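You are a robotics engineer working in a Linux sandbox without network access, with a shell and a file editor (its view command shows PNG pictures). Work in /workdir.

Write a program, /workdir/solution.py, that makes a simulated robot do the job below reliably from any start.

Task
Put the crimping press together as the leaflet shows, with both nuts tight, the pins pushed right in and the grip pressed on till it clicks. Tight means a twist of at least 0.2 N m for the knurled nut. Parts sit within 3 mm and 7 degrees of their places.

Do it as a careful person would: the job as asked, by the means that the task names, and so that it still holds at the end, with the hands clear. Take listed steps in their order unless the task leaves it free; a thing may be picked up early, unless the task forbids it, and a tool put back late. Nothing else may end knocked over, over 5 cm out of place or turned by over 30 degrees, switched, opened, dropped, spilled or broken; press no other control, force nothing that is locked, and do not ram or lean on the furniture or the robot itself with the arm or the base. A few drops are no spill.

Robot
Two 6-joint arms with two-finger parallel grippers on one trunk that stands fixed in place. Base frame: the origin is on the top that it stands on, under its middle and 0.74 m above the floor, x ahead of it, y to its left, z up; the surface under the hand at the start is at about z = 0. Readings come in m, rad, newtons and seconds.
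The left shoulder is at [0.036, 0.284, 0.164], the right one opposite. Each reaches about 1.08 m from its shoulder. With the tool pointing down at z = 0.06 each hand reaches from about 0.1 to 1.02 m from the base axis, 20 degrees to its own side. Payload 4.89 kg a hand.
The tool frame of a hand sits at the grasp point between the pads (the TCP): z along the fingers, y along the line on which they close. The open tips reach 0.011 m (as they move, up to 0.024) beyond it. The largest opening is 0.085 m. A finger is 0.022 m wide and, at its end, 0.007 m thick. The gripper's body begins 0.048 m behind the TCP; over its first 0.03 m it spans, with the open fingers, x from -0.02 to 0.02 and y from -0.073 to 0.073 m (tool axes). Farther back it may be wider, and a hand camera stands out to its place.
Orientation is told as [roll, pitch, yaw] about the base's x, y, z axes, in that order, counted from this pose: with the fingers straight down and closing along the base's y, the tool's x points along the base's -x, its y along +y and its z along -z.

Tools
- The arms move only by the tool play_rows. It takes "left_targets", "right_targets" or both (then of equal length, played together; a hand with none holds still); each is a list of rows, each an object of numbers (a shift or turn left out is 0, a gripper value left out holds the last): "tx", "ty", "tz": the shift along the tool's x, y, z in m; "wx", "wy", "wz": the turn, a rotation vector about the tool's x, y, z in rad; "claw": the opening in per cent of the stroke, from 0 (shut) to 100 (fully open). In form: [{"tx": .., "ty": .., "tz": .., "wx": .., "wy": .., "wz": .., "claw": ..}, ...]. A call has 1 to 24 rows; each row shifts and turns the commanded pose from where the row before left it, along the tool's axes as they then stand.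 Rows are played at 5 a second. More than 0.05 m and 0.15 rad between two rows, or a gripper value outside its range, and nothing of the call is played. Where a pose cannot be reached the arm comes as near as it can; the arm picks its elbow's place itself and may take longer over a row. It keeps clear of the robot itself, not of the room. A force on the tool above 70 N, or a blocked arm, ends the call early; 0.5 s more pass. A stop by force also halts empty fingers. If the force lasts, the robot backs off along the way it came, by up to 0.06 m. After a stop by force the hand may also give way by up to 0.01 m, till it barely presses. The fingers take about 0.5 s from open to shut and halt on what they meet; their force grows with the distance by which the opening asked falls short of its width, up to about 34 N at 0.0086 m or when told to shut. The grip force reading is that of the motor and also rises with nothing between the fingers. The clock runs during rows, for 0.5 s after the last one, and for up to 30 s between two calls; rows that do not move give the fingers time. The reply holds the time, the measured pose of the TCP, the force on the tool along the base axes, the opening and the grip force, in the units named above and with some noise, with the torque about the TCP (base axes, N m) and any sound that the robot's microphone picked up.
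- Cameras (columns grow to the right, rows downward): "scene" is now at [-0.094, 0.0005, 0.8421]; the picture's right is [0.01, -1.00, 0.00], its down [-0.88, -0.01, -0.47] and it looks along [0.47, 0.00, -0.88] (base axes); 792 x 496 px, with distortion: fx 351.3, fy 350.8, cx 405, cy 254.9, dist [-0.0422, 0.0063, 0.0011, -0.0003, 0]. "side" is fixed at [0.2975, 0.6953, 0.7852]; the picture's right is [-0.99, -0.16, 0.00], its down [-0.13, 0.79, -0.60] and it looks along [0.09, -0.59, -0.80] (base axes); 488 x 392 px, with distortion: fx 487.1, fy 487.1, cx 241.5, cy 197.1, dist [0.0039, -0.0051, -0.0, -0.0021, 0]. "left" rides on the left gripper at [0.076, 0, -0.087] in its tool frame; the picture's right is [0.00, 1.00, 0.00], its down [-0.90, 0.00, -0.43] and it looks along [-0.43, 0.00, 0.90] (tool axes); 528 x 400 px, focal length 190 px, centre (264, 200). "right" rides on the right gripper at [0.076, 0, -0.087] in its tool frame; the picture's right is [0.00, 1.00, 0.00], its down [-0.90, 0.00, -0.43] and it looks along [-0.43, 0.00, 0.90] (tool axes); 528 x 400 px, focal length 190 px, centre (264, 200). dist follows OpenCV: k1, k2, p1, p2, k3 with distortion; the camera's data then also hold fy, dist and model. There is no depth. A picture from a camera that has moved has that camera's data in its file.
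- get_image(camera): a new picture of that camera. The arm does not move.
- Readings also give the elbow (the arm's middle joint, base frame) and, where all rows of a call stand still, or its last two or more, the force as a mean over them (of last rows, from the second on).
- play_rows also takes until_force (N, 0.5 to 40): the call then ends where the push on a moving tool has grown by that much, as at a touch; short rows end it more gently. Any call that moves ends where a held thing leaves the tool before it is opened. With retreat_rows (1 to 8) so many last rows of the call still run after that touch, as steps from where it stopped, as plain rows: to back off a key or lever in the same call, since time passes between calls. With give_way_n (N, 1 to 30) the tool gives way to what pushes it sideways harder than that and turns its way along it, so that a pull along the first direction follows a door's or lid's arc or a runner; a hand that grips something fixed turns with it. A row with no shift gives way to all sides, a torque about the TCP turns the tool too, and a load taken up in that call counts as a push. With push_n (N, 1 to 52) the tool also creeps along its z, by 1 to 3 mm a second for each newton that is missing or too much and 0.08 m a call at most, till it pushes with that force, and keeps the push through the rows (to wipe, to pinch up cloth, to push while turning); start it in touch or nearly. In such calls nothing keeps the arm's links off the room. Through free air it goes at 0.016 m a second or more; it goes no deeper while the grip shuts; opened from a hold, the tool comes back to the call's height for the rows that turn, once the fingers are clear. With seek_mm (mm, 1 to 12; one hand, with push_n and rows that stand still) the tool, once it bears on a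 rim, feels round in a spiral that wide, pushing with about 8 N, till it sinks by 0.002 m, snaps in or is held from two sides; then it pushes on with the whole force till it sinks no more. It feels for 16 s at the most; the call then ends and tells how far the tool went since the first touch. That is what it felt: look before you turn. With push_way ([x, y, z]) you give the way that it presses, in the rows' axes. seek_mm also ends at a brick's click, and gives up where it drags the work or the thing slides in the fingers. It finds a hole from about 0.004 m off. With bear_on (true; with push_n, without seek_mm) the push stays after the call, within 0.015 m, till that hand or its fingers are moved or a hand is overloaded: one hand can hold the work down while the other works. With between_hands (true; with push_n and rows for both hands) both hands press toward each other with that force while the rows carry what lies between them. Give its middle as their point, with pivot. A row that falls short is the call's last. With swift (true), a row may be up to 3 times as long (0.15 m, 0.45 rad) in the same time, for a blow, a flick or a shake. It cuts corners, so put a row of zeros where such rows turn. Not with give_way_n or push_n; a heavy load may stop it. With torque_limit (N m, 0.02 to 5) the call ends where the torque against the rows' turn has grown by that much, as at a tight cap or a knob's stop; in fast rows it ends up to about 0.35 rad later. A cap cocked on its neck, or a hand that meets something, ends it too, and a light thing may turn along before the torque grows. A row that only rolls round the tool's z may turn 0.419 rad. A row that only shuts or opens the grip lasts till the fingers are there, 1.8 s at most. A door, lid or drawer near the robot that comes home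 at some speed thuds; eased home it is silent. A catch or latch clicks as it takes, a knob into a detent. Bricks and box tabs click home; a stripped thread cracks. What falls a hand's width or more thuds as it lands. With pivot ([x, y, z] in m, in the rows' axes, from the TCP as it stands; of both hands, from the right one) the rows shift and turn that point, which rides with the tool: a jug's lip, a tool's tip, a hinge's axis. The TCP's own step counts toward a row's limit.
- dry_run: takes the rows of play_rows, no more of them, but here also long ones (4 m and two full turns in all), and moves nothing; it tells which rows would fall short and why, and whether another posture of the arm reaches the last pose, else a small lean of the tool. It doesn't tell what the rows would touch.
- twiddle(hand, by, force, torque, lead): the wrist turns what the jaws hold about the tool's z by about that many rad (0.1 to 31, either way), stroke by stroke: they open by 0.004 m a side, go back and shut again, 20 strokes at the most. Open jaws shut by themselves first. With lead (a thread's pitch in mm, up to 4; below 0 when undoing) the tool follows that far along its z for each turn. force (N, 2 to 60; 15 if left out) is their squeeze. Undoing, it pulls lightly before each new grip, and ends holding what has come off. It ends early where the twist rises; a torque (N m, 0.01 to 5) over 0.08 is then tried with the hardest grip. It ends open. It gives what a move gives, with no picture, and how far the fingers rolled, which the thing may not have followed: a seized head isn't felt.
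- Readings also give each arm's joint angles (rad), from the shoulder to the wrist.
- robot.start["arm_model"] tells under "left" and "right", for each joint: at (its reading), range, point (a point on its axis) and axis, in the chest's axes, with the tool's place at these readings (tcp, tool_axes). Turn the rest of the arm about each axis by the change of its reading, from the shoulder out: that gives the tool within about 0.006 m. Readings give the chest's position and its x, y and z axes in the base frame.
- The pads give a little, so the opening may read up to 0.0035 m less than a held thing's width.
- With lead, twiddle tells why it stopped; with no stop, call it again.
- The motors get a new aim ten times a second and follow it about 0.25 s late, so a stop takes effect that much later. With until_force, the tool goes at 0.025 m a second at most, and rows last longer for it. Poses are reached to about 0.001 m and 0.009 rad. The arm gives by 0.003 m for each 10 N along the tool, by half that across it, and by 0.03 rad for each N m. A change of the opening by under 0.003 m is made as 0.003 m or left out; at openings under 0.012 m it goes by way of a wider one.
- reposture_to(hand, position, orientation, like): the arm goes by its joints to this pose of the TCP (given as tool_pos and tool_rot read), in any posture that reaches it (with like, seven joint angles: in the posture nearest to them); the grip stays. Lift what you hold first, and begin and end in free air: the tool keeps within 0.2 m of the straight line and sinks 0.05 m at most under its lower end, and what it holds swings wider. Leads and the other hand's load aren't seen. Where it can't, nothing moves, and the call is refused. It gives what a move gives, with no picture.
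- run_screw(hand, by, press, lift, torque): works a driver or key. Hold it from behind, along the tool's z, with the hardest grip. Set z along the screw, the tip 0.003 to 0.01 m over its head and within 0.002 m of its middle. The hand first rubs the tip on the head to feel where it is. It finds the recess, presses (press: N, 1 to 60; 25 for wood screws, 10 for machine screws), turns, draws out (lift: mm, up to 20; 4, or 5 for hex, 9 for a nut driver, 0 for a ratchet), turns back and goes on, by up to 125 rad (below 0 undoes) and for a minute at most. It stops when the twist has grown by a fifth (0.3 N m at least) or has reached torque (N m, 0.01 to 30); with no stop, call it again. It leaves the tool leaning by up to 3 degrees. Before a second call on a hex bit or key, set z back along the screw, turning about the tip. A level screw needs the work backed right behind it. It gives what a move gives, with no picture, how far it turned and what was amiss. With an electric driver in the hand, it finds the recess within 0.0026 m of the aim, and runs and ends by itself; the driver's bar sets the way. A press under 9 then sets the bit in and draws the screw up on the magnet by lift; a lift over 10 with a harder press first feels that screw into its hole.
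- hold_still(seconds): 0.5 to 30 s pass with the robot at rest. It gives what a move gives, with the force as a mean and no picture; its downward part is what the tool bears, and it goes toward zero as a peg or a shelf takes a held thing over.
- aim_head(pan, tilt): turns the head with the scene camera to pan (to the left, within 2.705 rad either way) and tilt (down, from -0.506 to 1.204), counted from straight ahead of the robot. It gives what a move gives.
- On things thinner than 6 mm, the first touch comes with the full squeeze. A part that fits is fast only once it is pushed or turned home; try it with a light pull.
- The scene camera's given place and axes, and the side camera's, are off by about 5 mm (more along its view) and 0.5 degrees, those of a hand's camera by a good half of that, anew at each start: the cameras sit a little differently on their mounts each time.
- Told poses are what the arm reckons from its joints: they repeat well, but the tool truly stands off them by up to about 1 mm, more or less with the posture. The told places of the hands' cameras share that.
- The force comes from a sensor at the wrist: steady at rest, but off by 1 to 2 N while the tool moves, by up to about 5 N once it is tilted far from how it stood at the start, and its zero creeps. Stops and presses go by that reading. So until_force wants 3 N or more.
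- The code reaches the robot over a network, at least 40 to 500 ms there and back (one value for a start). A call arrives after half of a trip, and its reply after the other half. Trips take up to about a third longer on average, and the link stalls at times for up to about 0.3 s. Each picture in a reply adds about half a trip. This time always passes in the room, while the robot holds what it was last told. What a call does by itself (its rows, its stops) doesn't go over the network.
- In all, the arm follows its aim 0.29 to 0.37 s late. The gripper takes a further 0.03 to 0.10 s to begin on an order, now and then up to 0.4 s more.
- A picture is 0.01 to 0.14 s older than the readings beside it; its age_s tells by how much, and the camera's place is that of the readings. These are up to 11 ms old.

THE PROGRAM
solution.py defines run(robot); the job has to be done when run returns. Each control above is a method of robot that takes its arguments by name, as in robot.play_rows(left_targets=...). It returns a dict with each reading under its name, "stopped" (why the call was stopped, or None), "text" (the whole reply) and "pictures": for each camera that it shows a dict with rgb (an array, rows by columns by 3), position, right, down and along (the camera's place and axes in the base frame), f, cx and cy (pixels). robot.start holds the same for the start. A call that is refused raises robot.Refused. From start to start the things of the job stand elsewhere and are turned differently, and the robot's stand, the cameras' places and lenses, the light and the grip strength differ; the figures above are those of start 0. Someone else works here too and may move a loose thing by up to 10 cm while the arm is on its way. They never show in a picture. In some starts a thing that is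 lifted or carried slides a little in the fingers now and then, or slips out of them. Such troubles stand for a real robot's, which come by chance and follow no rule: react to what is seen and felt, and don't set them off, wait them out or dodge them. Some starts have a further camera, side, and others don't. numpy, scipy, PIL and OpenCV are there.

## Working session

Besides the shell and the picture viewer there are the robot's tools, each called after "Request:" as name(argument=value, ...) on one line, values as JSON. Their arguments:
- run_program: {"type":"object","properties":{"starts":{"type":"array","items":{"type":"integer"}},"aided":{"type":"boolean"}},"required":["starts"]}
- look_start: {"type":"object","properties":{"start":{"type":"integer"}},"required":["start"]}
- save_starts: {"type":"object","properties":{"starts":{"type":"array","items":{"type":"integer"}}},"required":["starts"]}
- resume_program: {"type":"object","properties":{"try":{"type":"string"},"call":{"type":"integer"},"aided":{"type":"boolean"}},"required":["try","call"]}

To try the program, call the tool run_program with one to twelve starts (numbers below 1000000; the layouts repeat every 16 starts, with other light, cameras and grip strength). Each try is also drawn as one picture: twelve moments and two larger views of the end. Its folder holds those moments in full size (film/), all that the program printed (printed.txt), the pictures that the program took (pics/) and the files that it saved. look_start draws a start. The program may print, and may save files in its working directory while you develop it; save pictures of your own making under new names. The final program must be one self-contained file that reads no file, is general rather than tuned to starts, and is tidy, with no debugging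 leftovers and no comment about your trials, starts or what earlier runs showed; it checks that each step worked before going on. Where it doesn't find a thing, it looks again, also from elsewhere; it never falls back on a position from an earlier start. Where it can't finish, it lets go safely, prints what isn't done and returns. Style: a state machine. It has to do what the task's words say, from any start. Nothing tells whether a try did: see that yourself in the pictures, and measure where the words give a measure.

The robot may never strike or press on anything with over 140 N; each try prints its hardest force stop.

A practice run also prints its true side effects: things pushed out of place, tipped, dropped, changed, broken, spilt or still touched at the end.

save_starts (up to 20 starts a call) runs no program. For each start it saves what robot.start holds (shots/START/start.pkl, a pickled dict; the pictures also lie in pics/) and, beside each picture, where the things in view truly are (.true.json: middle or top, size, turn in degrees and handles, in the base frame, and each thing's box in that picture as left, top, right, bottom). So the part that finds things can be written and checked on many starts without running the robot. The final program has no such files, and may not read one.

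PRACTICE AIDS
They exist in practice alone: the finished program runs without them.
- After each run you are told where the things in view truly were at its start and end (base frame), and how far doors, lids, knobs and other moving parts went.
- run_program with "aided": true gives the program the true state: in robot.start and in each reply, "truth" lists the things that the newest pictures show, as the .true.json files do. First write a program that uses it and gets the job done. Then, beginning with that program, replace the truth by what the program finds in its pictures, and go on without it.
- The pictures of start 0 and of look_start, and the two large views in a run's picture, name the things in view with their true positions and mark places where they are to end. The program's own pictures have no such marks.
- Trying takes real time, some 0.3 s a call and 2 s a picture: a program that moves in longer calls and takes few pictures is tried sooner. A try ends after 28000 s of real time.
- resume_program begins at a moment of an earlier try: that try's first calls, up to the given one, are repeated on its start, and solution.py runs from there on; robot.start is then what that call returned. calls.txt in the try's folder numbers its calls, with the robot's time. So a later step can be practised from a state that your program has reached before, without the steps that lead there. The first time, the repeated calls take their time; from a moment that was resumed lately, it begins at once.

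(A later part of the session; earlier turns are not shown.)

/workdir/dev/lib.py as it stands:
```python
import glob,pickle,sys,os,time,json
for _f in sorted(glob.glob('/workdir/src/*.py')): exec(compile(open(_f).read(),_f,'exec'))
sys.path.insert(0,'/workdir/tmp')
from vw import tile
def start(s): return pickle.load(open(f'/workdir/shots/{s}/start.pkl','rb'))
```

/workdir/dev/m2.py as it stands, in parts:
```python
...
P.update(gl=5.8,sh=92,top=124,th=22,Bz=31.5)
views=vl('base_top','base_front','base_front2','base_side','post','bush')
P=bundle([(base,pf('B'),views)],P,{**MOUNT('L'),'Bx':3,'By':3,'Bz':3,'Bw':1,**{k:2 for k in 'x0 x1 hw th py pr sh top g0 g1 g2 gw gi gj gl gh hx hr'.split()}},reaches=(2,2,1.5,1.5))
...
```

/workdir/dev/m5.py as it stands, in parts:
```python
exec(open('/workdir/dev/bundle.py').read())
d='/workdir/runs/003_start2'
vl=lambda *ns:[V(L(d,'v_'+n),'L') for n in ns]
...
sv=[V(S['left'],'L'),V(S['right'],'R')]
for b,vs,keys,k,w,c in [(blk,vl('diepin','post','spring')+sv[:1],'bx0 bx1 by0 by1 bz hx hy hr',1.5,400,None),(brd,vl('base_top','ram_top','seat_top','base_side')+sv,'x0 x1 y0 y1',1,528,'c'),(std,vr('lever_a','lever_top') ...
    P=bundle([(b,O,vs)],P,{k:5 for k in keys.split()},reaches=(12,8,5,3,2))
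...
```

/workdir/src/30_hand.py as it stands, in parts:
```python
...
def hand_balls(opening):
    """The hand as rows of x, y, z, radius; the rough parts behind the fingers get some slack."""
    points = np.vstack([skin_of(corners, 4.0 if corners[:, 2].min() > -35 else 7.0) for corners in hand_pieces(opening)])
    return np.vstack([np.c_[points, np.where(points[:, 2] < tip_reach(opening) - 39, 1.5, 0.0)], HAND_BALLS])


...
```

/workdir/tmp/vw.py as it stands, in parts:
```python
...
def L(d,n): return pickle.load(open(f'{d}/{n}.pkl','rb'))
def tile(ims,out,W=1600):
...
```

```bash
cd /workdir && ls -lt tmp/*.png | head -40; cat runs/004_start2/printed.txt | head -60
```

```text
-rw-r--r-- 1 agent agent 2354174 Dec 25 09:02 tmp/a.png
-rw-r--r-- 1 agent agent 2092729 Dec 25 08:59 tmp/b.png
-rw-r--r-- 1 agent agent 1713168 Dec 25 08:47 tmp/c.png
-rw-r--r-- 1 agent agent  934641 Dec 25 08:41 tmp/leaf9.png
-rw-r--r-- 1 agent agent  978559 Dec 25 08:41 tmp/leaf8.png
-rw-r--r-- 1 agent agent  951461 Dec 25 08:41 tmp/leaf7.png
-rw-r--r-- 1 agent agent 1068415 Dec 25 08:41 tmp/leaf6.png
-rw-r--r-- 1 agent agent 1169974 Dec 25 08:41 tmp/leaf5.png
-rw-r--r-- 1 agent agent 1056840 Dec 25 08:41 tmp/leaf4.png
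-rw-r--r-- 1 agent agent 1155872 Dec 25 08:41 tmp/leaf3.png
-rw-r--r-- 1 agent agent 1311224 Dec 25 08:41 tmp/leaf2.png
-rw-r--r-- 1 agent agent 1152890 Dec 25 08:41 tmp/leaf1.png
-rw-r--r-- 1 agent agent 1153543 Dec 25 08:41 tmp/leaf0.png
-rw-r--r-- 1 agent agent 2179066 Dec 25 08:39 tmp/m3.png
-rw-r--r-- 1 agent agent 2199152 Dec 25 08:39 tmp/m2.png
-rw-r--r-- 1 agent agent 2396711 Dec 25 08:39 tmp/m1.png
-rw-r--r-- 1 agent agent 2265728 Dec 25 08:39 tmp/m0.png
left err mm [-0.3  0.1  0.5] mrad [ 0. -3.  0.] clock 2.0 []
right err mm [-0.3 -0.6 -0.4] mrad [ 3.   2.  -1.8] clock 5.2 []
right err mm [ 0.   0.3 -1. ] mrad [-5.4 -5.1  3.3] clock 7.8 []
0 t=10.2 p=[360.  130.1 300.3] rot=[0.0, 0.0, 0.0] F=[-0.2, 0.5, -0.6] M=[-0.07, -0.02, 0.01] open=0.0 g=18.5 stop=None
left err mm [0.  0.1 0.1] mrad [-2.   2.  -3.2] clock 13.7 []
0 t=15.1 p=[360.  130.1 300.1] rot=[-0.002, -0.002, -1.573] F=[0.7, 0.3, -0.4] M=[-0.04, 0.1, 0.0] open=0.0 g=18.1 stop=None
15 t=17.3 p=[360.  130.1 300.1] rot=[-0.002, -0.002, -1.573] F=[0.5, 0.3, -0.3] M=[-0.05, 0.07, 0.01] open=12.7 g=0.1 stop=None
30 t=19.5 p=[360.  130.1 300.1] rot=[-0.002, -0.002, -1.573] F=[0.7, 0.0, -0.3] M=[-0.01, 0.1, 0.02] open=26.0 g=0.1 stop=None
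50 t=21.7 p=[360.  130.1 300.1] rot=[-0.002, -0.002, -1.573] F=[0.7, 0.3, -0.3] M=[-0.05, 0.11, 0.02] open=42.8 g=0.1 stop=None
75 t=23.9 p=[360.  130.1 300.1] rot=[-0.002, -0.002, -1.573] F=[0.7, 0.2, -0.3] M=[-0.04, 0.1, 0.01] open=63.9 g=0.1 stop=None
100 t=26.0 p=[360.  130.1 300.1] rot=[-0.002, -0.002, -1.573] F=[0.6, 0.3, -0.3] M=[-0.05, 0.09, 0.01] open=85.3 g=0.1 stop=None
left err mm [ -1.5 -13.8   0.1] mrad [   8.2   -5.9 1243.2] clock 30.4 []
right err mm [-1.1  0.3  0.5] mrad [-2. -2. -6.] clock 34.3 []
left err mm [-1.8 15.2  0. ] mrad [  -6.6  -13.3 2806. ] clock 35.3 []
left err mm [-0.1  0.4 -1. ] mrad [ 6. -1. -1.] clock 36.9 []
left err mm [0.6 0.1 0.8] mrad [-3.8  1.3  2. ] clock 38.1 []
post t=40.5 p=[320.6  11.  179. ] rot=[-0.01, 0.002, 2.807] F=[-0.4, 0.2, 1.0] M=[-0.02, -0.05, 0.03] open=0.0 g=17.2 stop=stopped in row 8 (left hand): the force on the tool changed by as much as was asked; the commanded pose now lies on the row's line, as far along as the tool got
  still t=41.7 p=[320.6  11.  179. ] rot=[-0.01, 0.003, 2.807] F=[-0.4, -0.1, 0.4] M=[0.03, -0.07, 0.03] open=0.0 g=17.3 stop=None
  up10 t=42.9 p=[320.5  11.1 189. ] rot=[-0.01, 0.003, 2.807] F=[0.0, 0.0, -0.7] M=[-0.01, 0.0, 0.0] open=0.0 g=17.3 stop=None
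left err mm [-0.7 -0.2  0.1] mrad [ 3.8 -1.3  0. ] clock 44.3 []
left err mm [ 0.   0.1 -0.2] mrad [-1.6  1.6 -0. ] clock 46.1 []
base t=48.3 p=[277.4 -65.1  57.1] rot=[-0.011, 0.002, 2.807] F=[-0.5, -0.2, 1.2] M=[0.04, -0.06, 0.03] open=0.0 g=17.9 stop=stopped in row 7 (left hand): the force on the tool changed by as much as was asked; the commanded pose now lies on the row's line, as far along as the tool got
  still t=49.5 p=[277.4 -65.1  57.1] rot=[-0.011, 0.003, 2.807] F=[-0.3, -0.2, 1.0] M=[0.05, -0.02, 0.02] open=0.0 g=17.6 stop=None
  +2 t=51.0 p=[277.4 -65.1  57.1] rot=[-0.011, 0.002, 2.807] F=[-1.3, 1.3, 5.9] M=[0.04, -0.03, 0.01] open=0.0 g=16.9 stop=None
  +2 t=52.4 p=[277.4 -65.1  57. ] rot=[-0.011, 0.002, 2.807] F=[-2.0, 2.9, 11.0] M=[0.04, 0.01, 0.01] open=0.0 g=13.0 stop=None
  -14 t=53.8 p=[277.3 -64.9  67. ] rot=[-0.011, 0.003, 2.807] F=[-0.1, -0.1, -0.5] M=[0.0, 0.0, 0.01] open=0.0 g=17.8 stop=None
  push t=56.6 p=[277.6 -65.3  56.7] rot=[-0.011, 0.002, 2.807] F=[-1.5, 2.4, 8.2] M=[0.02, 0.06, 0.03] open=0.0 g=17.7 stop=None
clock: 56.6
left_tool_pos: [0.2776, -0.0653, 0.0567]
left_tool_rot: [-0.011, 0.002, 2.807]
left_wrist_force: [-1.5, 2.4, 8.2]
left_mean force: [-1.14, 1.97, 7.27]
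left_wrist_torque: [0.02, 0.06, 0.03]
left_opening: 0.0
left_grasp_force: 17.7
left_joint angles: [0.899, 0.314, 0.0, 2.014, 2.323, 1.581
  still t=58.0 p=[277.6 -65.3  56.7] rot=[-0.011, 0.002, 2.807] F=[-1.4, 2.4, 8.8] M=[0.01, 0.07, 0.03] open=0.0 g=18.0 stop=None
  -10 t=59.5 p=[277.6 -65.2  63.1] rot=[-0.011, 0.003, 2.807] F=[-0.2, 0.2, -0.8] M=[-0.03, -0.01, 0.0] open=0.0 g=17.8 stop=None
left err mm [0.1 0.  0.9] mrad [-2.5 -1.2 -2. ] clock 61.3 []
left err mm [-0.7  0.7 -0.2] mrad [3.8 1.8 2. ] clock 63.3 []
board t=65.5 p=[234.6 -29.3  33. ] rot=[-0.01, 0.002, 2.807] F=[0.2, 0.0, 0.9] M=[0.01, 0.03, 0.02] open=0.0 g=17.3 stop=stopped in row 8 (left hand): the force on the tool changed by as much as was asked; the commanded pose now lies on the row's line, as far along as the tool got
  still t=66.7 p=[234.6 -29.3  33. ] rot=[-0.01, 0.003, 2.807] F=[-0.2, -0.1, 0.5] M=[-0.02, -0.03, 0.03] open=0.0 g=17.6 stop=None
  -6 t=68.1 p=[234.5 -29.1  38.7] rot=[-0.01, 0.003, 2.807] F=[0.1, -0.5, -0.6] M=[0.08, 0.02, 0.02] open=0.0 g=18.1 stop=None
side t=71.3 p=[211.8 -21.2  38.7] rot=[-0.011, 0.004, 2.805] F=[0.4, -0.3, -0.5] M=[0.04, 0.07, 0.02] open=0.0 g=18.1 stop=None
  back t=72.7 p=[221.2 -24.8  38.7] rot=[-0.011, 0.003, 2.806] F=[-0.8, 0.0, -0.6] M=[0.02, -0.1, 0.01] open=0.0 g=17.7 stop=None
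left err mm [ 0.6  0.  -0.2] mrad [0. 0. 0.] clock 74.7 []
left [0.074, -0.261] 0 left hand would fall short: row 2, 3, 4, 5, 6 (row 2: joint 6 at its end (1 is at the shoulder); short by 0.036 m and 0.297 rad; no clear posture reaches the last pose from here)
left [0.074, -0.261] 90 left hand would fall short: row 2, 3 (row 2: the arm would meet the other arm; short by 0.028 m and 0.105 rad; no clear posture reaches the last pose from here)
left [0.074, -0.261] 180 left hand would fall short: row 2 (row 2: the arm would meet the other arm; short by 0.147 m and 0.14 rad; no clear posture reaches the last pose from here)
left [0.074, -0.261] -90 left hand would fall short: row 3, 4 (row 3: the arm would meet the other arm; short by 0.047 m and 0.262 rad; no clear posture reaches the last pose from here)
left [0.102, -0.256] 0 left hand would fall short: row 2, 3, 4, 5, 6 (row 2: joint 6 at its end (1 is at the shoulder); short by 0.036 m and 0.314 rad; no clear posture reaches the last pose from here)
left [0.102, -0.256] 90 left hand would fall short: row 2, 3 (row 2: the arm would meet the other arm; short by 0.014 m and 0.052 rad; no clear posture reaches the last pose from here)
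left [0.102, -0.256] 180 left hand would fall short: row 2 (row 2: the arm would meet the other arm; short by 0.125 m and 0.105 rad; no clear posture reaches the last pose from here)
left [0.102, -0.256] -90 left hand would fall short: row 3, 4 (row 3: the arm would meet the other arm; short by 0.03 m and 0.175 rad; no clear posture reaches the last pose from here)
left [0.144, -0.327] 0 left hand would fall short: row 2, 3, 4, 5, 6 (row 2: joint 6 at its end (1 is at the shoulder); short by 0.04 m and 0.314 rad; no clear posture reaches the last pose from here)
left [0.144, -0.327] 90 left hand would fall short: row 2, 3 (row 2: the arm would meet the other arm; short by 0.034 m and 0.105 rad; no clear posture reaches the last pose from here)
left [0.144, -0.327] 180 left hand would fall short: row 2 (row 2: the arm would meet the other arm; short by 0.133 m and 0.105 rad; no clear posture reaches the last pose from here)
left [0.144, -0.327] -90 left hand would fall short: row 3, 4 (row 3: the arm would meet the other arm; short by 0.045 m and 0.227 rad; no clear posture reaches the last pose from here)
left [0.177, -0.399] 0 left hand would fall short: row 2, 3, 4, 5, 6 (row 2: joint 6 at its end (1 is at the shoulder); short by 0.043 m and 0.297 rad; no clear posture reaches the last pose from here)
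left [0.177, -0.399] 90 left hand would fall short: row 2, 3 (row 2: the arm would meet the other arm; short by 0.042 m and 0.122 rad; no clear posture reaches the last pose from here; it does with the tool turned by [-0.367, 0.367, 0.0] rad about the base axes)
```

View /workdir/tmp/leaf1.png

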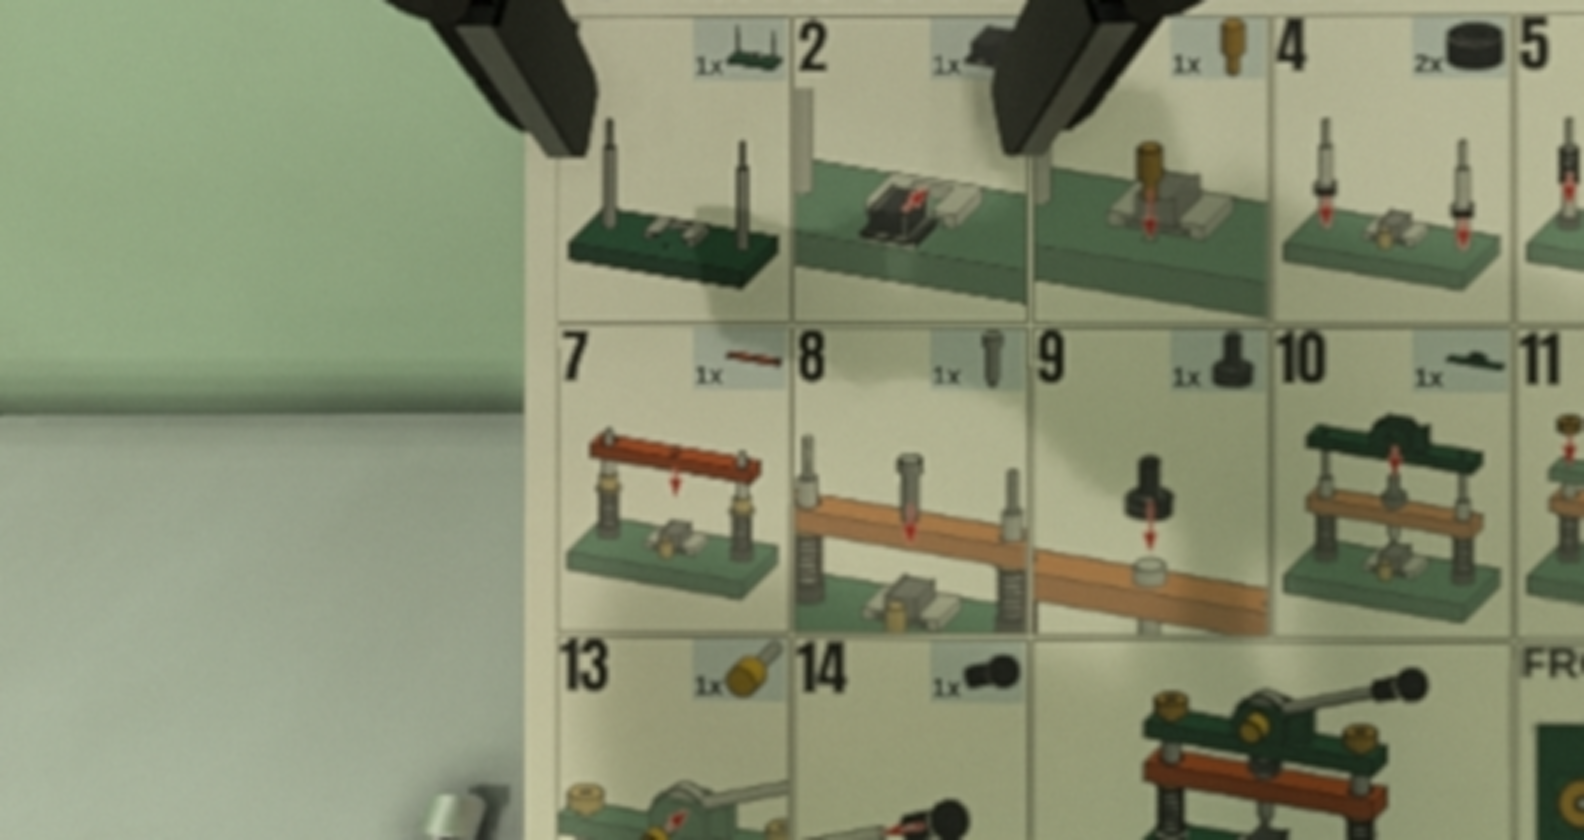

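```bash
cd /workdir && cat > tmp/s1.py <<'E'
import sys; sys.path.insert(0,'tmp')
from vw import *
ims=[]
for n in ['base_front','base_top','bush','cap','die_a','diepin','grip_a','head_a','lever_a','nut','pin_a','punch']:
    p=L('runs/003_start2','v_'+n); im=cv2.flip(p['rgb'][:,:,::-1],-1).copy(); cv2.putText(im,n,(4,16),0,0.6,(255,0,255),1); ims.append(im)
tile(ims,'tmp/a.png',1600)
E
python3 tmp/s1.py
```

```text
(no output)
```

View /workdir/tmp/a.png

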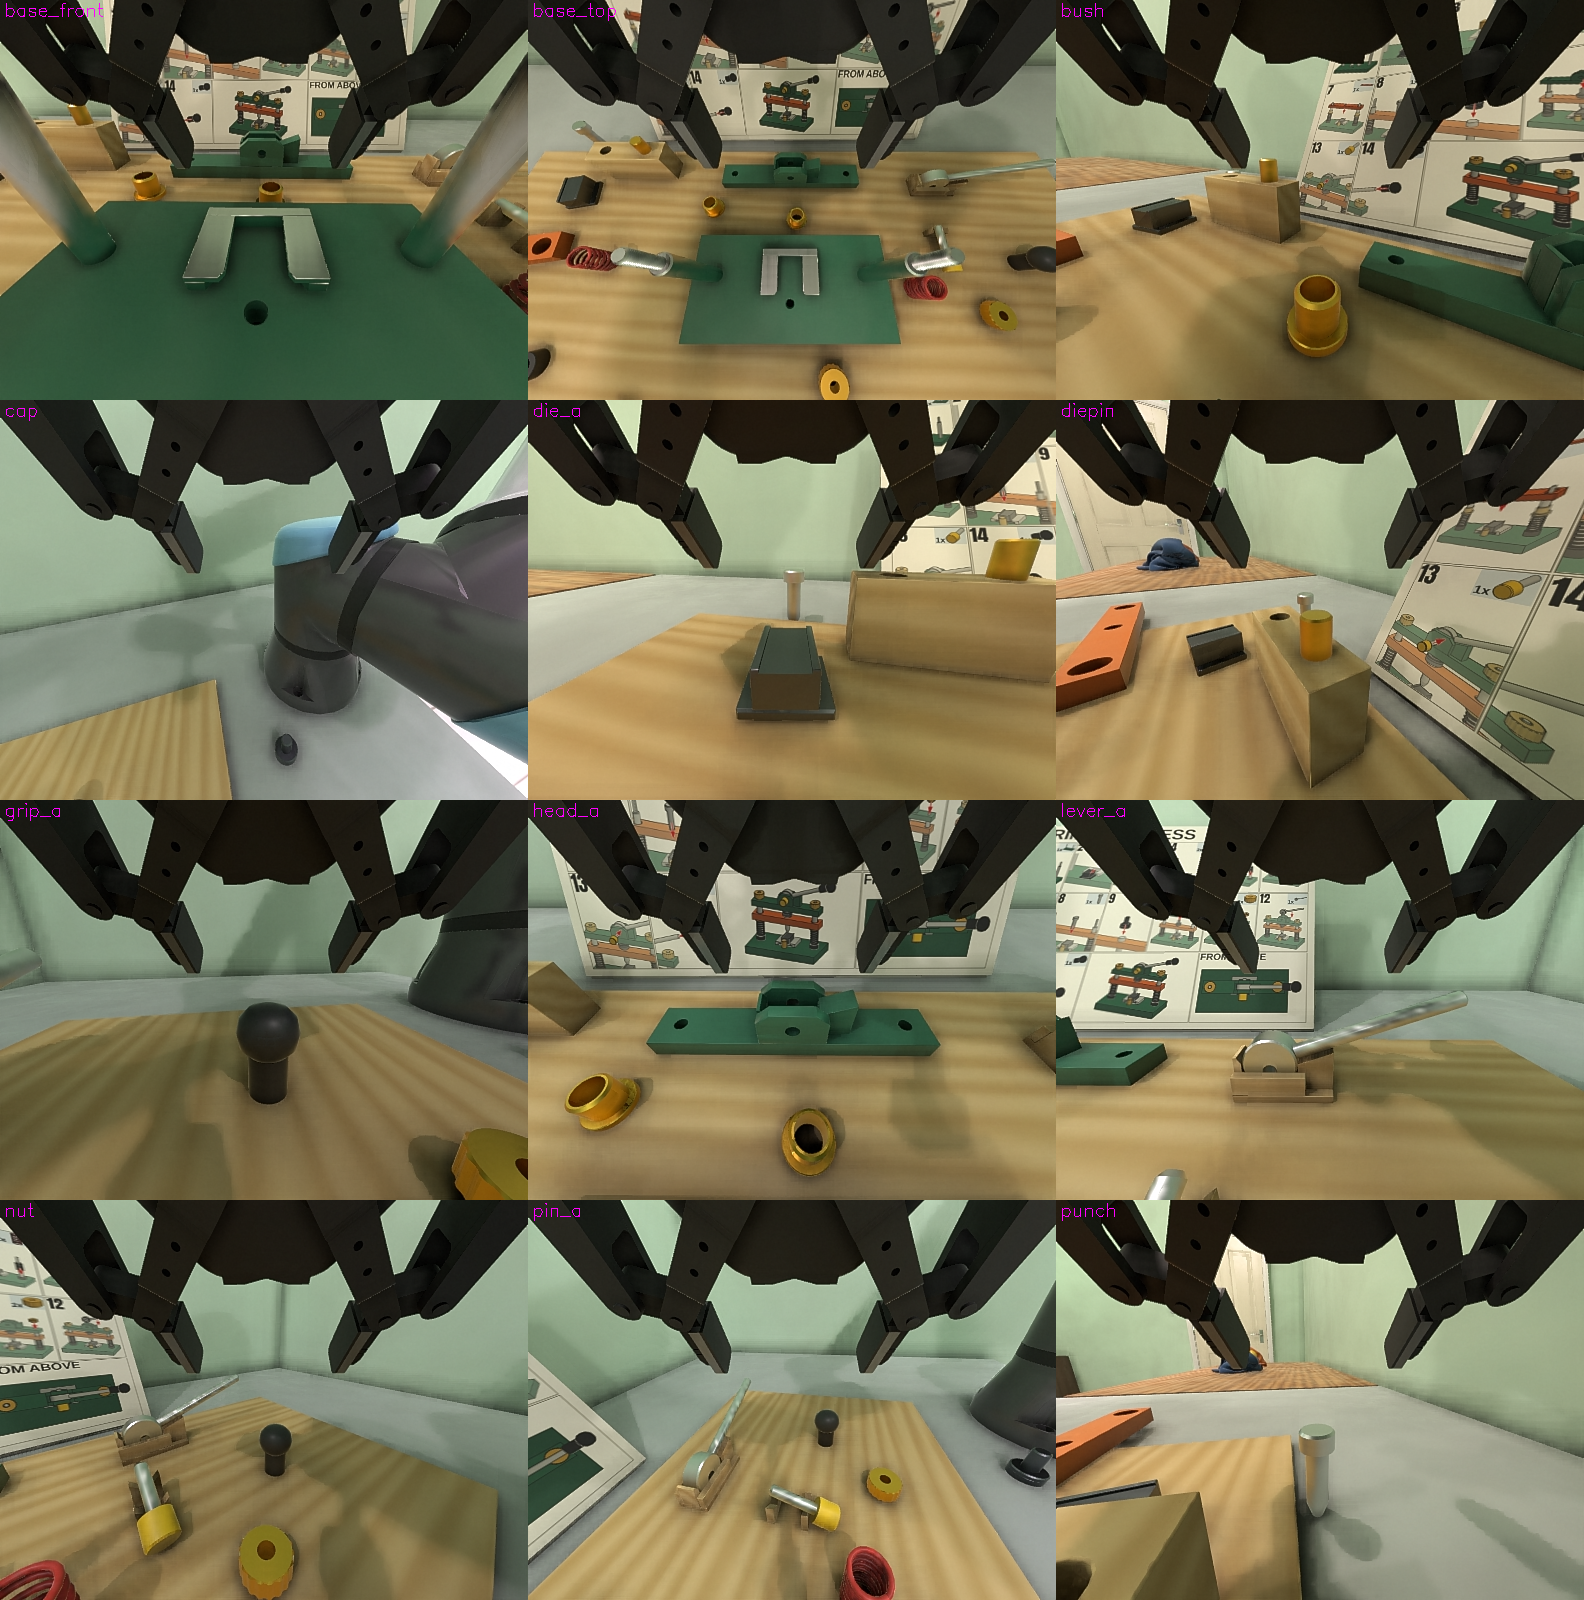

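```bash
cd /workdir && python3 - <<'E'
exec(open('dev/lib.py').read())
s=start(3)
print([k for k in s])
for c,p in s['pictures'].items(): print(c,{k:(v if k!='rgb' else v.shape) for k,v in p.items()})
print(s['arm_model']['left'])
for i in range(16):
    s=start(i); print(i,np.round(s['left_tool_pos'],3),np.round(s['left_tool_rot'],2),np.round(s['right_tool_pos'],3),np.round(s['right_tool_rot'],2),s['head pan, tilt'],s['chest position'],list(s['pictures']),s['pictures']['scene']['rgb'].shape)
print(len(hand_balls(40)),len(hand_balls(85)))
E
tail -30 runs/004_start2/printed.txt
```

```text
['stopped', 'text', 'clock', 'left_tool_pos', 'left_tool_rot', 'left_wrist_force', 'left_wrist_torque', 'left_opening', 'left_grasp_force', 'left_joint angles', 'left_elbow', 'right_tool_pos', 'right_tool_rot', 'right_wrist_force', 'right_wrist_torque', 'right_opening', 'right_grasp_force', 'right_joint angles', 'right_elbow', 'chest position', 'chest axes', 'head pan, tilt', 'pictures', 'arm_model']
scene {'position': array([-0.0939, -0.002 ,  0.8424]), 'right': array([-0.0306, -0.9995,  0.    ]), 'down': array([-0.8813,  0.027 , -0.4718]), 'along': array([ 0.4716, -0.0145, -0.8817]), 'f': 372.9, 'cx': 405.0, 'cy': 254.9, 'fy': 372.3, 'dist': array([-0.0422,  0.0063,  0.0011, -0.0003,  0.    ]), 'model': 'radial', 'age_s': 0.036, 'rgb': (496, 792, 3)}
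right {'position': array([ 0.5588, -0.3267,  0.4276]), 'right': array([-6.e-04,  1.e+00,  2.e-04]), 'down': array([9.025e-01, 5.000e-04, 4.306e-01]), 'along': array([ 4.306e-01,  4.000e-04, -9.025e-01]), 'f': 190.0, 'cx': 264.0, 'cy': 200.0, 'age_s': 0.039, 'rgb': (400, 528, 3)}
left {'position': array([0.4433, 0.2109, 0.3909]), 'right': array([-8.0e-04,  1.0e+00,  2.7e-03]), 'down': array([ 9.039e-01, -4.000e-04,  4.278e-01]), 'along': array([ 0.4278,  0.0028, -0.9039]), 'f': 190.0, 'cx': 264.0, 'cy': 200.0, 'age_s': 0.03, 'rgb': (400, 528, 3)}
side {'position': array([ 2.3700e-01, -1.0000e-03,  1.1308e+00]), 'right': array([-0.0621, -0.9981,  0.    ]), 'down': array([-0.9931,  0.0618, -0.0997]), 'along': array([ 0.0995, -0.0062, -0.995 ]), 'f': 365.9, 'cx': 241.5, 'cy': 197.1, 'fy': 365.9, 'dist': array([ 0.0039, -0.0051, -0.    , -0.0021,  0.    ]), 'model': 'radial', 'age_s': 0.103, 'rgb': (392, 488, 3)}
{'at': [0.16092, -0.00332, 0.0, 1.68285, 1.67709, 1.57219, 0.16074], 'range': [[-2.96706, 2.96706], [-1.65806, 1.95477], [0.0, 0.0], [0.03491, 2.86234], [-1.15192, 4.76475], [-2.96706, 2.96706], [-3.05433, 3.05433]], 'point': [[0.06, 0.42, 0.0], [0.0379, 0.2838, 0.0], [0.0379, 0.2838, 0.0], [0.0575, 0.4133, 0.425], [0.4422, 0.3509, 0.3825], [0.4218, 0.2255, 0.3825], [0.5203, 0.2097, 0.2822]], 'axis': [[0.0, 0.0, -1.0], [0.1602, 0.9871, 0.0], [0.0, 0.0, 0.0], [0.1602, 0.9871, 0.0], [-0.1602, -0.9871, 0.0], [0.9871, -0.1602, -0.0026], [0.0023, -0.0018, 1.0]], 'slides': [False, False, False, False, False, False, False], 'tcp': [0.52, 0.2099, 0.1402], 'tool_axes': [[-1.0, 0.0001, 0.0023], [0.0001, 1.0, 0.0018], [-0.0023, 0.0018, -1.0]]}
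0 [0.524 0.202 0.365] [0. 0. 0.] [ 0.534 -0.173  0.284] [0. 0. 0.] [0.009, 1.082] [-0.0, 0.0, 0.164] ['scene', 'right', 'left', 'side'] (496, 792, 3)
1 [0.479 0.292 0.331] [0. 0. 0.] [ 0.527 -0.192  0.281] [0. 0. 0.] [-0.136, 1.117] [-0.0001, 0.0002, 0.1642] ['scene', 'right', 'left', 'side'] (496, 792, 3)
2 [0.532 0.178 0.279] [0. 0. 0.] [ 0.518 -0.215  0.262] [ 0.  0. -0.] [-0.009, 1.096] [-0.0, 0.0, 0.1641] ['scene', 'right', 'left', 'side'] (496, 792, 3)
3 [0.52  0.21  0.304] [0. 0. 0.] [ 0.634 -0.327  0.34 ] [0. 0. 0.] [-0.031, 1.079] [-0.0, 0.0003, 0.1641] ['scene', 'right', 'left', 'side'] (496, 792, 3)
4 [0.515 0.222 0.297] [0. 0. 0.] [ 0.547 -0.126  0.258] [0. 0. 0.] [-0.115, 1.072] [-0.0, -0.0001, 0.164] ['scene', 'right', 'left', 'side'] (496, 792, 3)
5 [0.452 0.332 0.364] [ 0. -0.  0.] [ 0.555 -0.081  0.3  ] [0. 0. 0.] [0.312, 1.096] [-0.0, 0.0001, 0.164] ['scene', 'right', 'left', 'side'] (496, 792, 3)
6 [0.518 0.215 0.347] [0. 0. 0.] [ 0.508 -0.239  0.29 ] [ 0. -0.  0.] [-0.131, 1.107] [-0.0, -0.0001, 0.1642] ['scene', 'right', 'left', 'side'] (496, 792, 3)
7 [0.498 0.259 0.292] [0. 0. 0.] [ 0.531 -0.287  0.332] [0. 0. 0.] [-0.195, 1.101] [0.0001, -0.0, 0.164] ['scene', 'right', 'left', 'side'] (496, 792, 3)
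8 [0.541 0.149 0.323] [0. 0. 0.] [ 0.622 -0.316  0.275] [-0. -0.  0.] [-0.319, 1.007] [-0.0001, 0.0, 0.1639] ['scene', 'right', 'left', 'side'] (496, 792, 3)
9 [0.519 0.335 0.35 ] [0. 0. 0.] [ 0.538 -0.159  0.33 ] [0. 0. 0.] [0.082, 1.105] [0.0002, -0.0, 0.1639] ['scene', 'right', 'left', 'side'] (496, 792, 3)
10 [0.548 0.118 0.338] [0. 0. 0.] [ 0.576 -0.426  0.299] [0. 0. 0.] [0.005, 1.08] [0.0, 0.0002, 0.164] ['scene', 'right', 'left', 'side'] (496, 792, 3)
11 [0.525 0.196 0.332] [ 0.  0. -0.] [ 0.687 -0.365  0.275] [-0. -0.  0.] [-0.014, 1.052] [-0.0, 0.0001, 0.1638] ['scene', 'right', 'left', 'side'] (496, 792, 3)
12 [0.528 0.188 0.326] [0. 0. 0.] [ 0.646 -0.399  0.286] [0. 0. 0.] [-0.026, 1.1] [0.0001, 0.0001, 0.1641] ['scene', 'right', 'left', 'side'] (496, 792, 3)
13 [0.636 0.353 0.33 ] [ 0.  0. -0.] [ 0.562 -0.214  0.357] [0. 0. 0.] [0.031, 1.075] [-0.0002, 0.0001, 0.1641] ['scene', 'right', 'left', 'side'] (496, 792, 3)
14 [0.521 0.435 0.279] [-0.  0.  0.] [ 0.546 -0.127  0.306] [0. 0. 0.] [0.197, 1.129] [-0.0, 0.0, 0.1639] ['scene', 'right', 'left', 'side'] (496, 792, 3)
15 [0.545 0.347 0.321] [0. 0. 0.] [ 0.545 -0.134  0.366] [0. 0. 0.] [0.068, 1.101] [-0.0001, 0.0, 0.1641] ['scene', 'right', 'left', 'side'] (496, 792, 3)
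1603 1418
left [0.194, -0.41] -90 left hand would fall short: row 3, 4 (row 3: the arm would meet the other arm; short by 0.031 m and 0.14 rad; no clear posture reaches the last pose from here; it does with the tool turned by [-0.192, 0.175, 0.0] rad about the base axes)
left [0.222, 0.377] 0 left hand would fall short: row 1, 2, 3, 4, 5, 6 (row 1: joint 6 at its end (1 is at the shoulder); short by 0.007 m and 0.035 rad; no clear posture reaches the last pose from here; it does with the tool turned by [0.0, 0.524, 0.0] rad about the base axes)
left [0.222, 0.377] 90 left hand would fall short: row 1, 2, 3 (row 1: joint 6 at its end (1 is at the shoulder); short by 0.028 m and 0.087 rad; no clear posture reaches the last pose from here; it does with the tool turned by [0.0, 0.262, 0.0] rad about the base axes)
left [0.222, 0.377] 180 left hand would fall short: row 3 (row 3: joint 6 at its end (1 is at the shoulder); short by 0.141 m and 0.087 rad; no clear posture reaches the last pose from here; it does with the tool turned by [0.262, 0.0, 0.0] rad about the base axes)
left [0.222, 0.377] -90 left hand would fall short: row 4 (row 4: the arm would meet the robot's body; short by 0.076 m and 0.332 rad; no clear posture reaches the last pose from here; it does with the tool turned by [0.0, 0.262, 0.0] rad about the base axes)
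right [0.074, -0.261] 0 right hand would fall short: row 2, 3 (row 2: the arm would meet the robot's body; short by 0.02 m and 0.0 rad; no clear posture reaches the last pose from here; it does with the tool turned by [-0.524, 0.0, 0.0] rad about the base axes)
right [0.074, -0.261] 90 right hand would fall short: row 3, 4 (row 3: the arm would meet the robot's body; short by 0.062 m and 0.227 rad; no clear posture reaches the last pose from here; it does with the tool turned by [-0.384, -0.367, 0.0] rad about the base axes)
right [0.074, -0.261] 180 right hand would fall short: row 4, 5, 6, 7 (row 4: the arm would meet the robot's body; short by 0.009 m and 0.07 rad; no clear posture reaches the last pose from here; it does with the tool turned by [-0.192, -0.175, 0.0] rad about the base axes)
right [0.074, -0.261] -90 right hand would fall short: row 3, 4 (row 3: the arm would meet the robot's body; short by 0.067 m and 0.244 rad; no clear posture reaches the last pose from here; it does with the tool turned by [0.0, -0.524, 0.0] rad about the base axes)
right [0.102, -0.256] 0 right hand would fall short: row 2 (row 2: the arm would meet the robot's body; short by 0.137 m and 0.0 rad; no clear posture reaches the last pose from here; it does with the tool turned by [-0.262, 0.0, 0.0] rad about the base axes)
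right [0.102, -0.256] 90 right hand would fall short: row 3, 4 (row 3: the arm would meet the robot's body; short by 0.039 m and 0.157 rad; no clear posture reaches the last pose from here; it does with the tool turned by [-0.262, 0.0, 0.0] rad about the base axes)
right [0.102, -0.256] 180 right hand would fall short: row 5, 6, 7 (row 5: the arm would meet the robot's body; short by 0.046 m and 0.367 rad; no clear posture reaches the last pose from here; it does with the tool turned by [-0.192, -0.175, 0.0] rad about the base axes)
right [0.102, -0.256] -90 right hand would fall short: row 3, 4 (row 3: the arm would meet the robot's body; short by 0.049 m and 0.192 rad; no clear posture reaches the last pose from here; it does with the tool turned by [-0.262, 0.0, 0.0] rad about the base axes)
right [0.144, -0.327] 0 right hand would fall short: row 2 (row 2: the arm would meet the robot's body; short by 0.135 m and 0.0 rad; no clear posture reaches the last pose from here)
right [0.144, -0.327] 90 right hand would fall short: row 3, 4 (row 3: the arm would meet the robot's body; short by 0.059 m and 0.244 rad; no clear posture reaches the last pose from here)
right [0.144, -0.327] 180 right hand would fall short: row 5, 6, 7 (row 5: the arm would meet the robot's body; short by 0.045 m and 0.384 rad; no clear posture reaches the last pose from here)
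right [0.144, -0.327] -90 right hand would fall short: row 3, 4 (row 3: the arm would meet the robot's body; short by 0.038 m and 0.157 rad; no clear posture reaches the last pose from here)
right [0.177, -0.399] 0 right hand would fall short: row 2 (row 2: the arm would meet the robot's body; short by 0.124 m and 0.0 rad; no clear posture reaches the last pose from here)
right [0.177, -0.399] 90 right hand would fall short: row 3, 4 (row 3: the arm would meet the robot's body; short by 0.062 m and 0.262 rad; no clear posture reaches the last pose from here)
right [0.177, -0.399] 180 right hand would fall short: row 5, 6, 7 (row 5: the arm would meet the robot's body; short by 0.012 m and 0.105 rad; no clear posture reaches the last pose from here; it does with the tool turned by [-0.524, 0.017, 0.0] rad about the base axes)
right [0.177, -0.399] -90 right hand would fall short: row 3, 4 (row 3: the arm would meet the robot's body; short by 0.036 m and 0.157 rad; no clear posture reaches the last pose from here)
right [0.194, -0.41] 0 right hand would fall short: row 2 (row 2: the arm would meet the robot's body; short by 0.113 m and 0.0 rad; no clear posture reaches the last pose from here; it does with the tool turned by [-0.367, 0.367, 0.0] rad about the base axes)
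right [0.194, -0.41] 90 right hand would fall short: row 3, 4 (row 3: the arm would meet the robot's body; short by 0.053 m and 0.227 rad; no clear posture reaches the last pose from here)
right [0.194, -0.41] 180 right hand would fall short: row 6, 7 (row 6: the arm would meet the robot's body; short by 0.053 m and 0.471 rad; no clear posture reaches the last pose from here; it does with the tool turned by [-0.524, 0.017, 0.0] rad about the base axes)
right [0.194, -0.41] -90 right hand would fall short: row 3, 4 (row 3: the arm would meet the robot's body; short by 0.028 m and 0.122 rad; no clear posture reaches the last pose from here)
right [0.222, 0.377] 0 right hand would fall short: row 2, 3, 4 (row 2: the arm would meet the other arm; short by 0.126 m and 0.0 rad; no clear posture reaches the last pose from here)
right [0.222, 0.377] 90 right hand would fall short: row 2, 3, 4 (row 2: the arm would meet the other arm; short by 0.126 m and 0.262 rad; no clear posture reaches the last pose from here)
right [0.222, 0.377] 180 right hand would fall short: row 3, 4, 5, 6, 7 (row 3: the arm would meet the other arm; short by 0.073 m and 0.297 rad; no clear posture reaches the last pose from here)
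right [0.222, 0.377] -90 right hand would fall short: row 2, 3, 4 (row 2: the arm would meet the other arm; short by 0.126 m and 0.262 rad; no clear posture reaches the last pose from here)
dict_keys(['stopped', 'text', 'right hand would fall short', 'pictures'])
```

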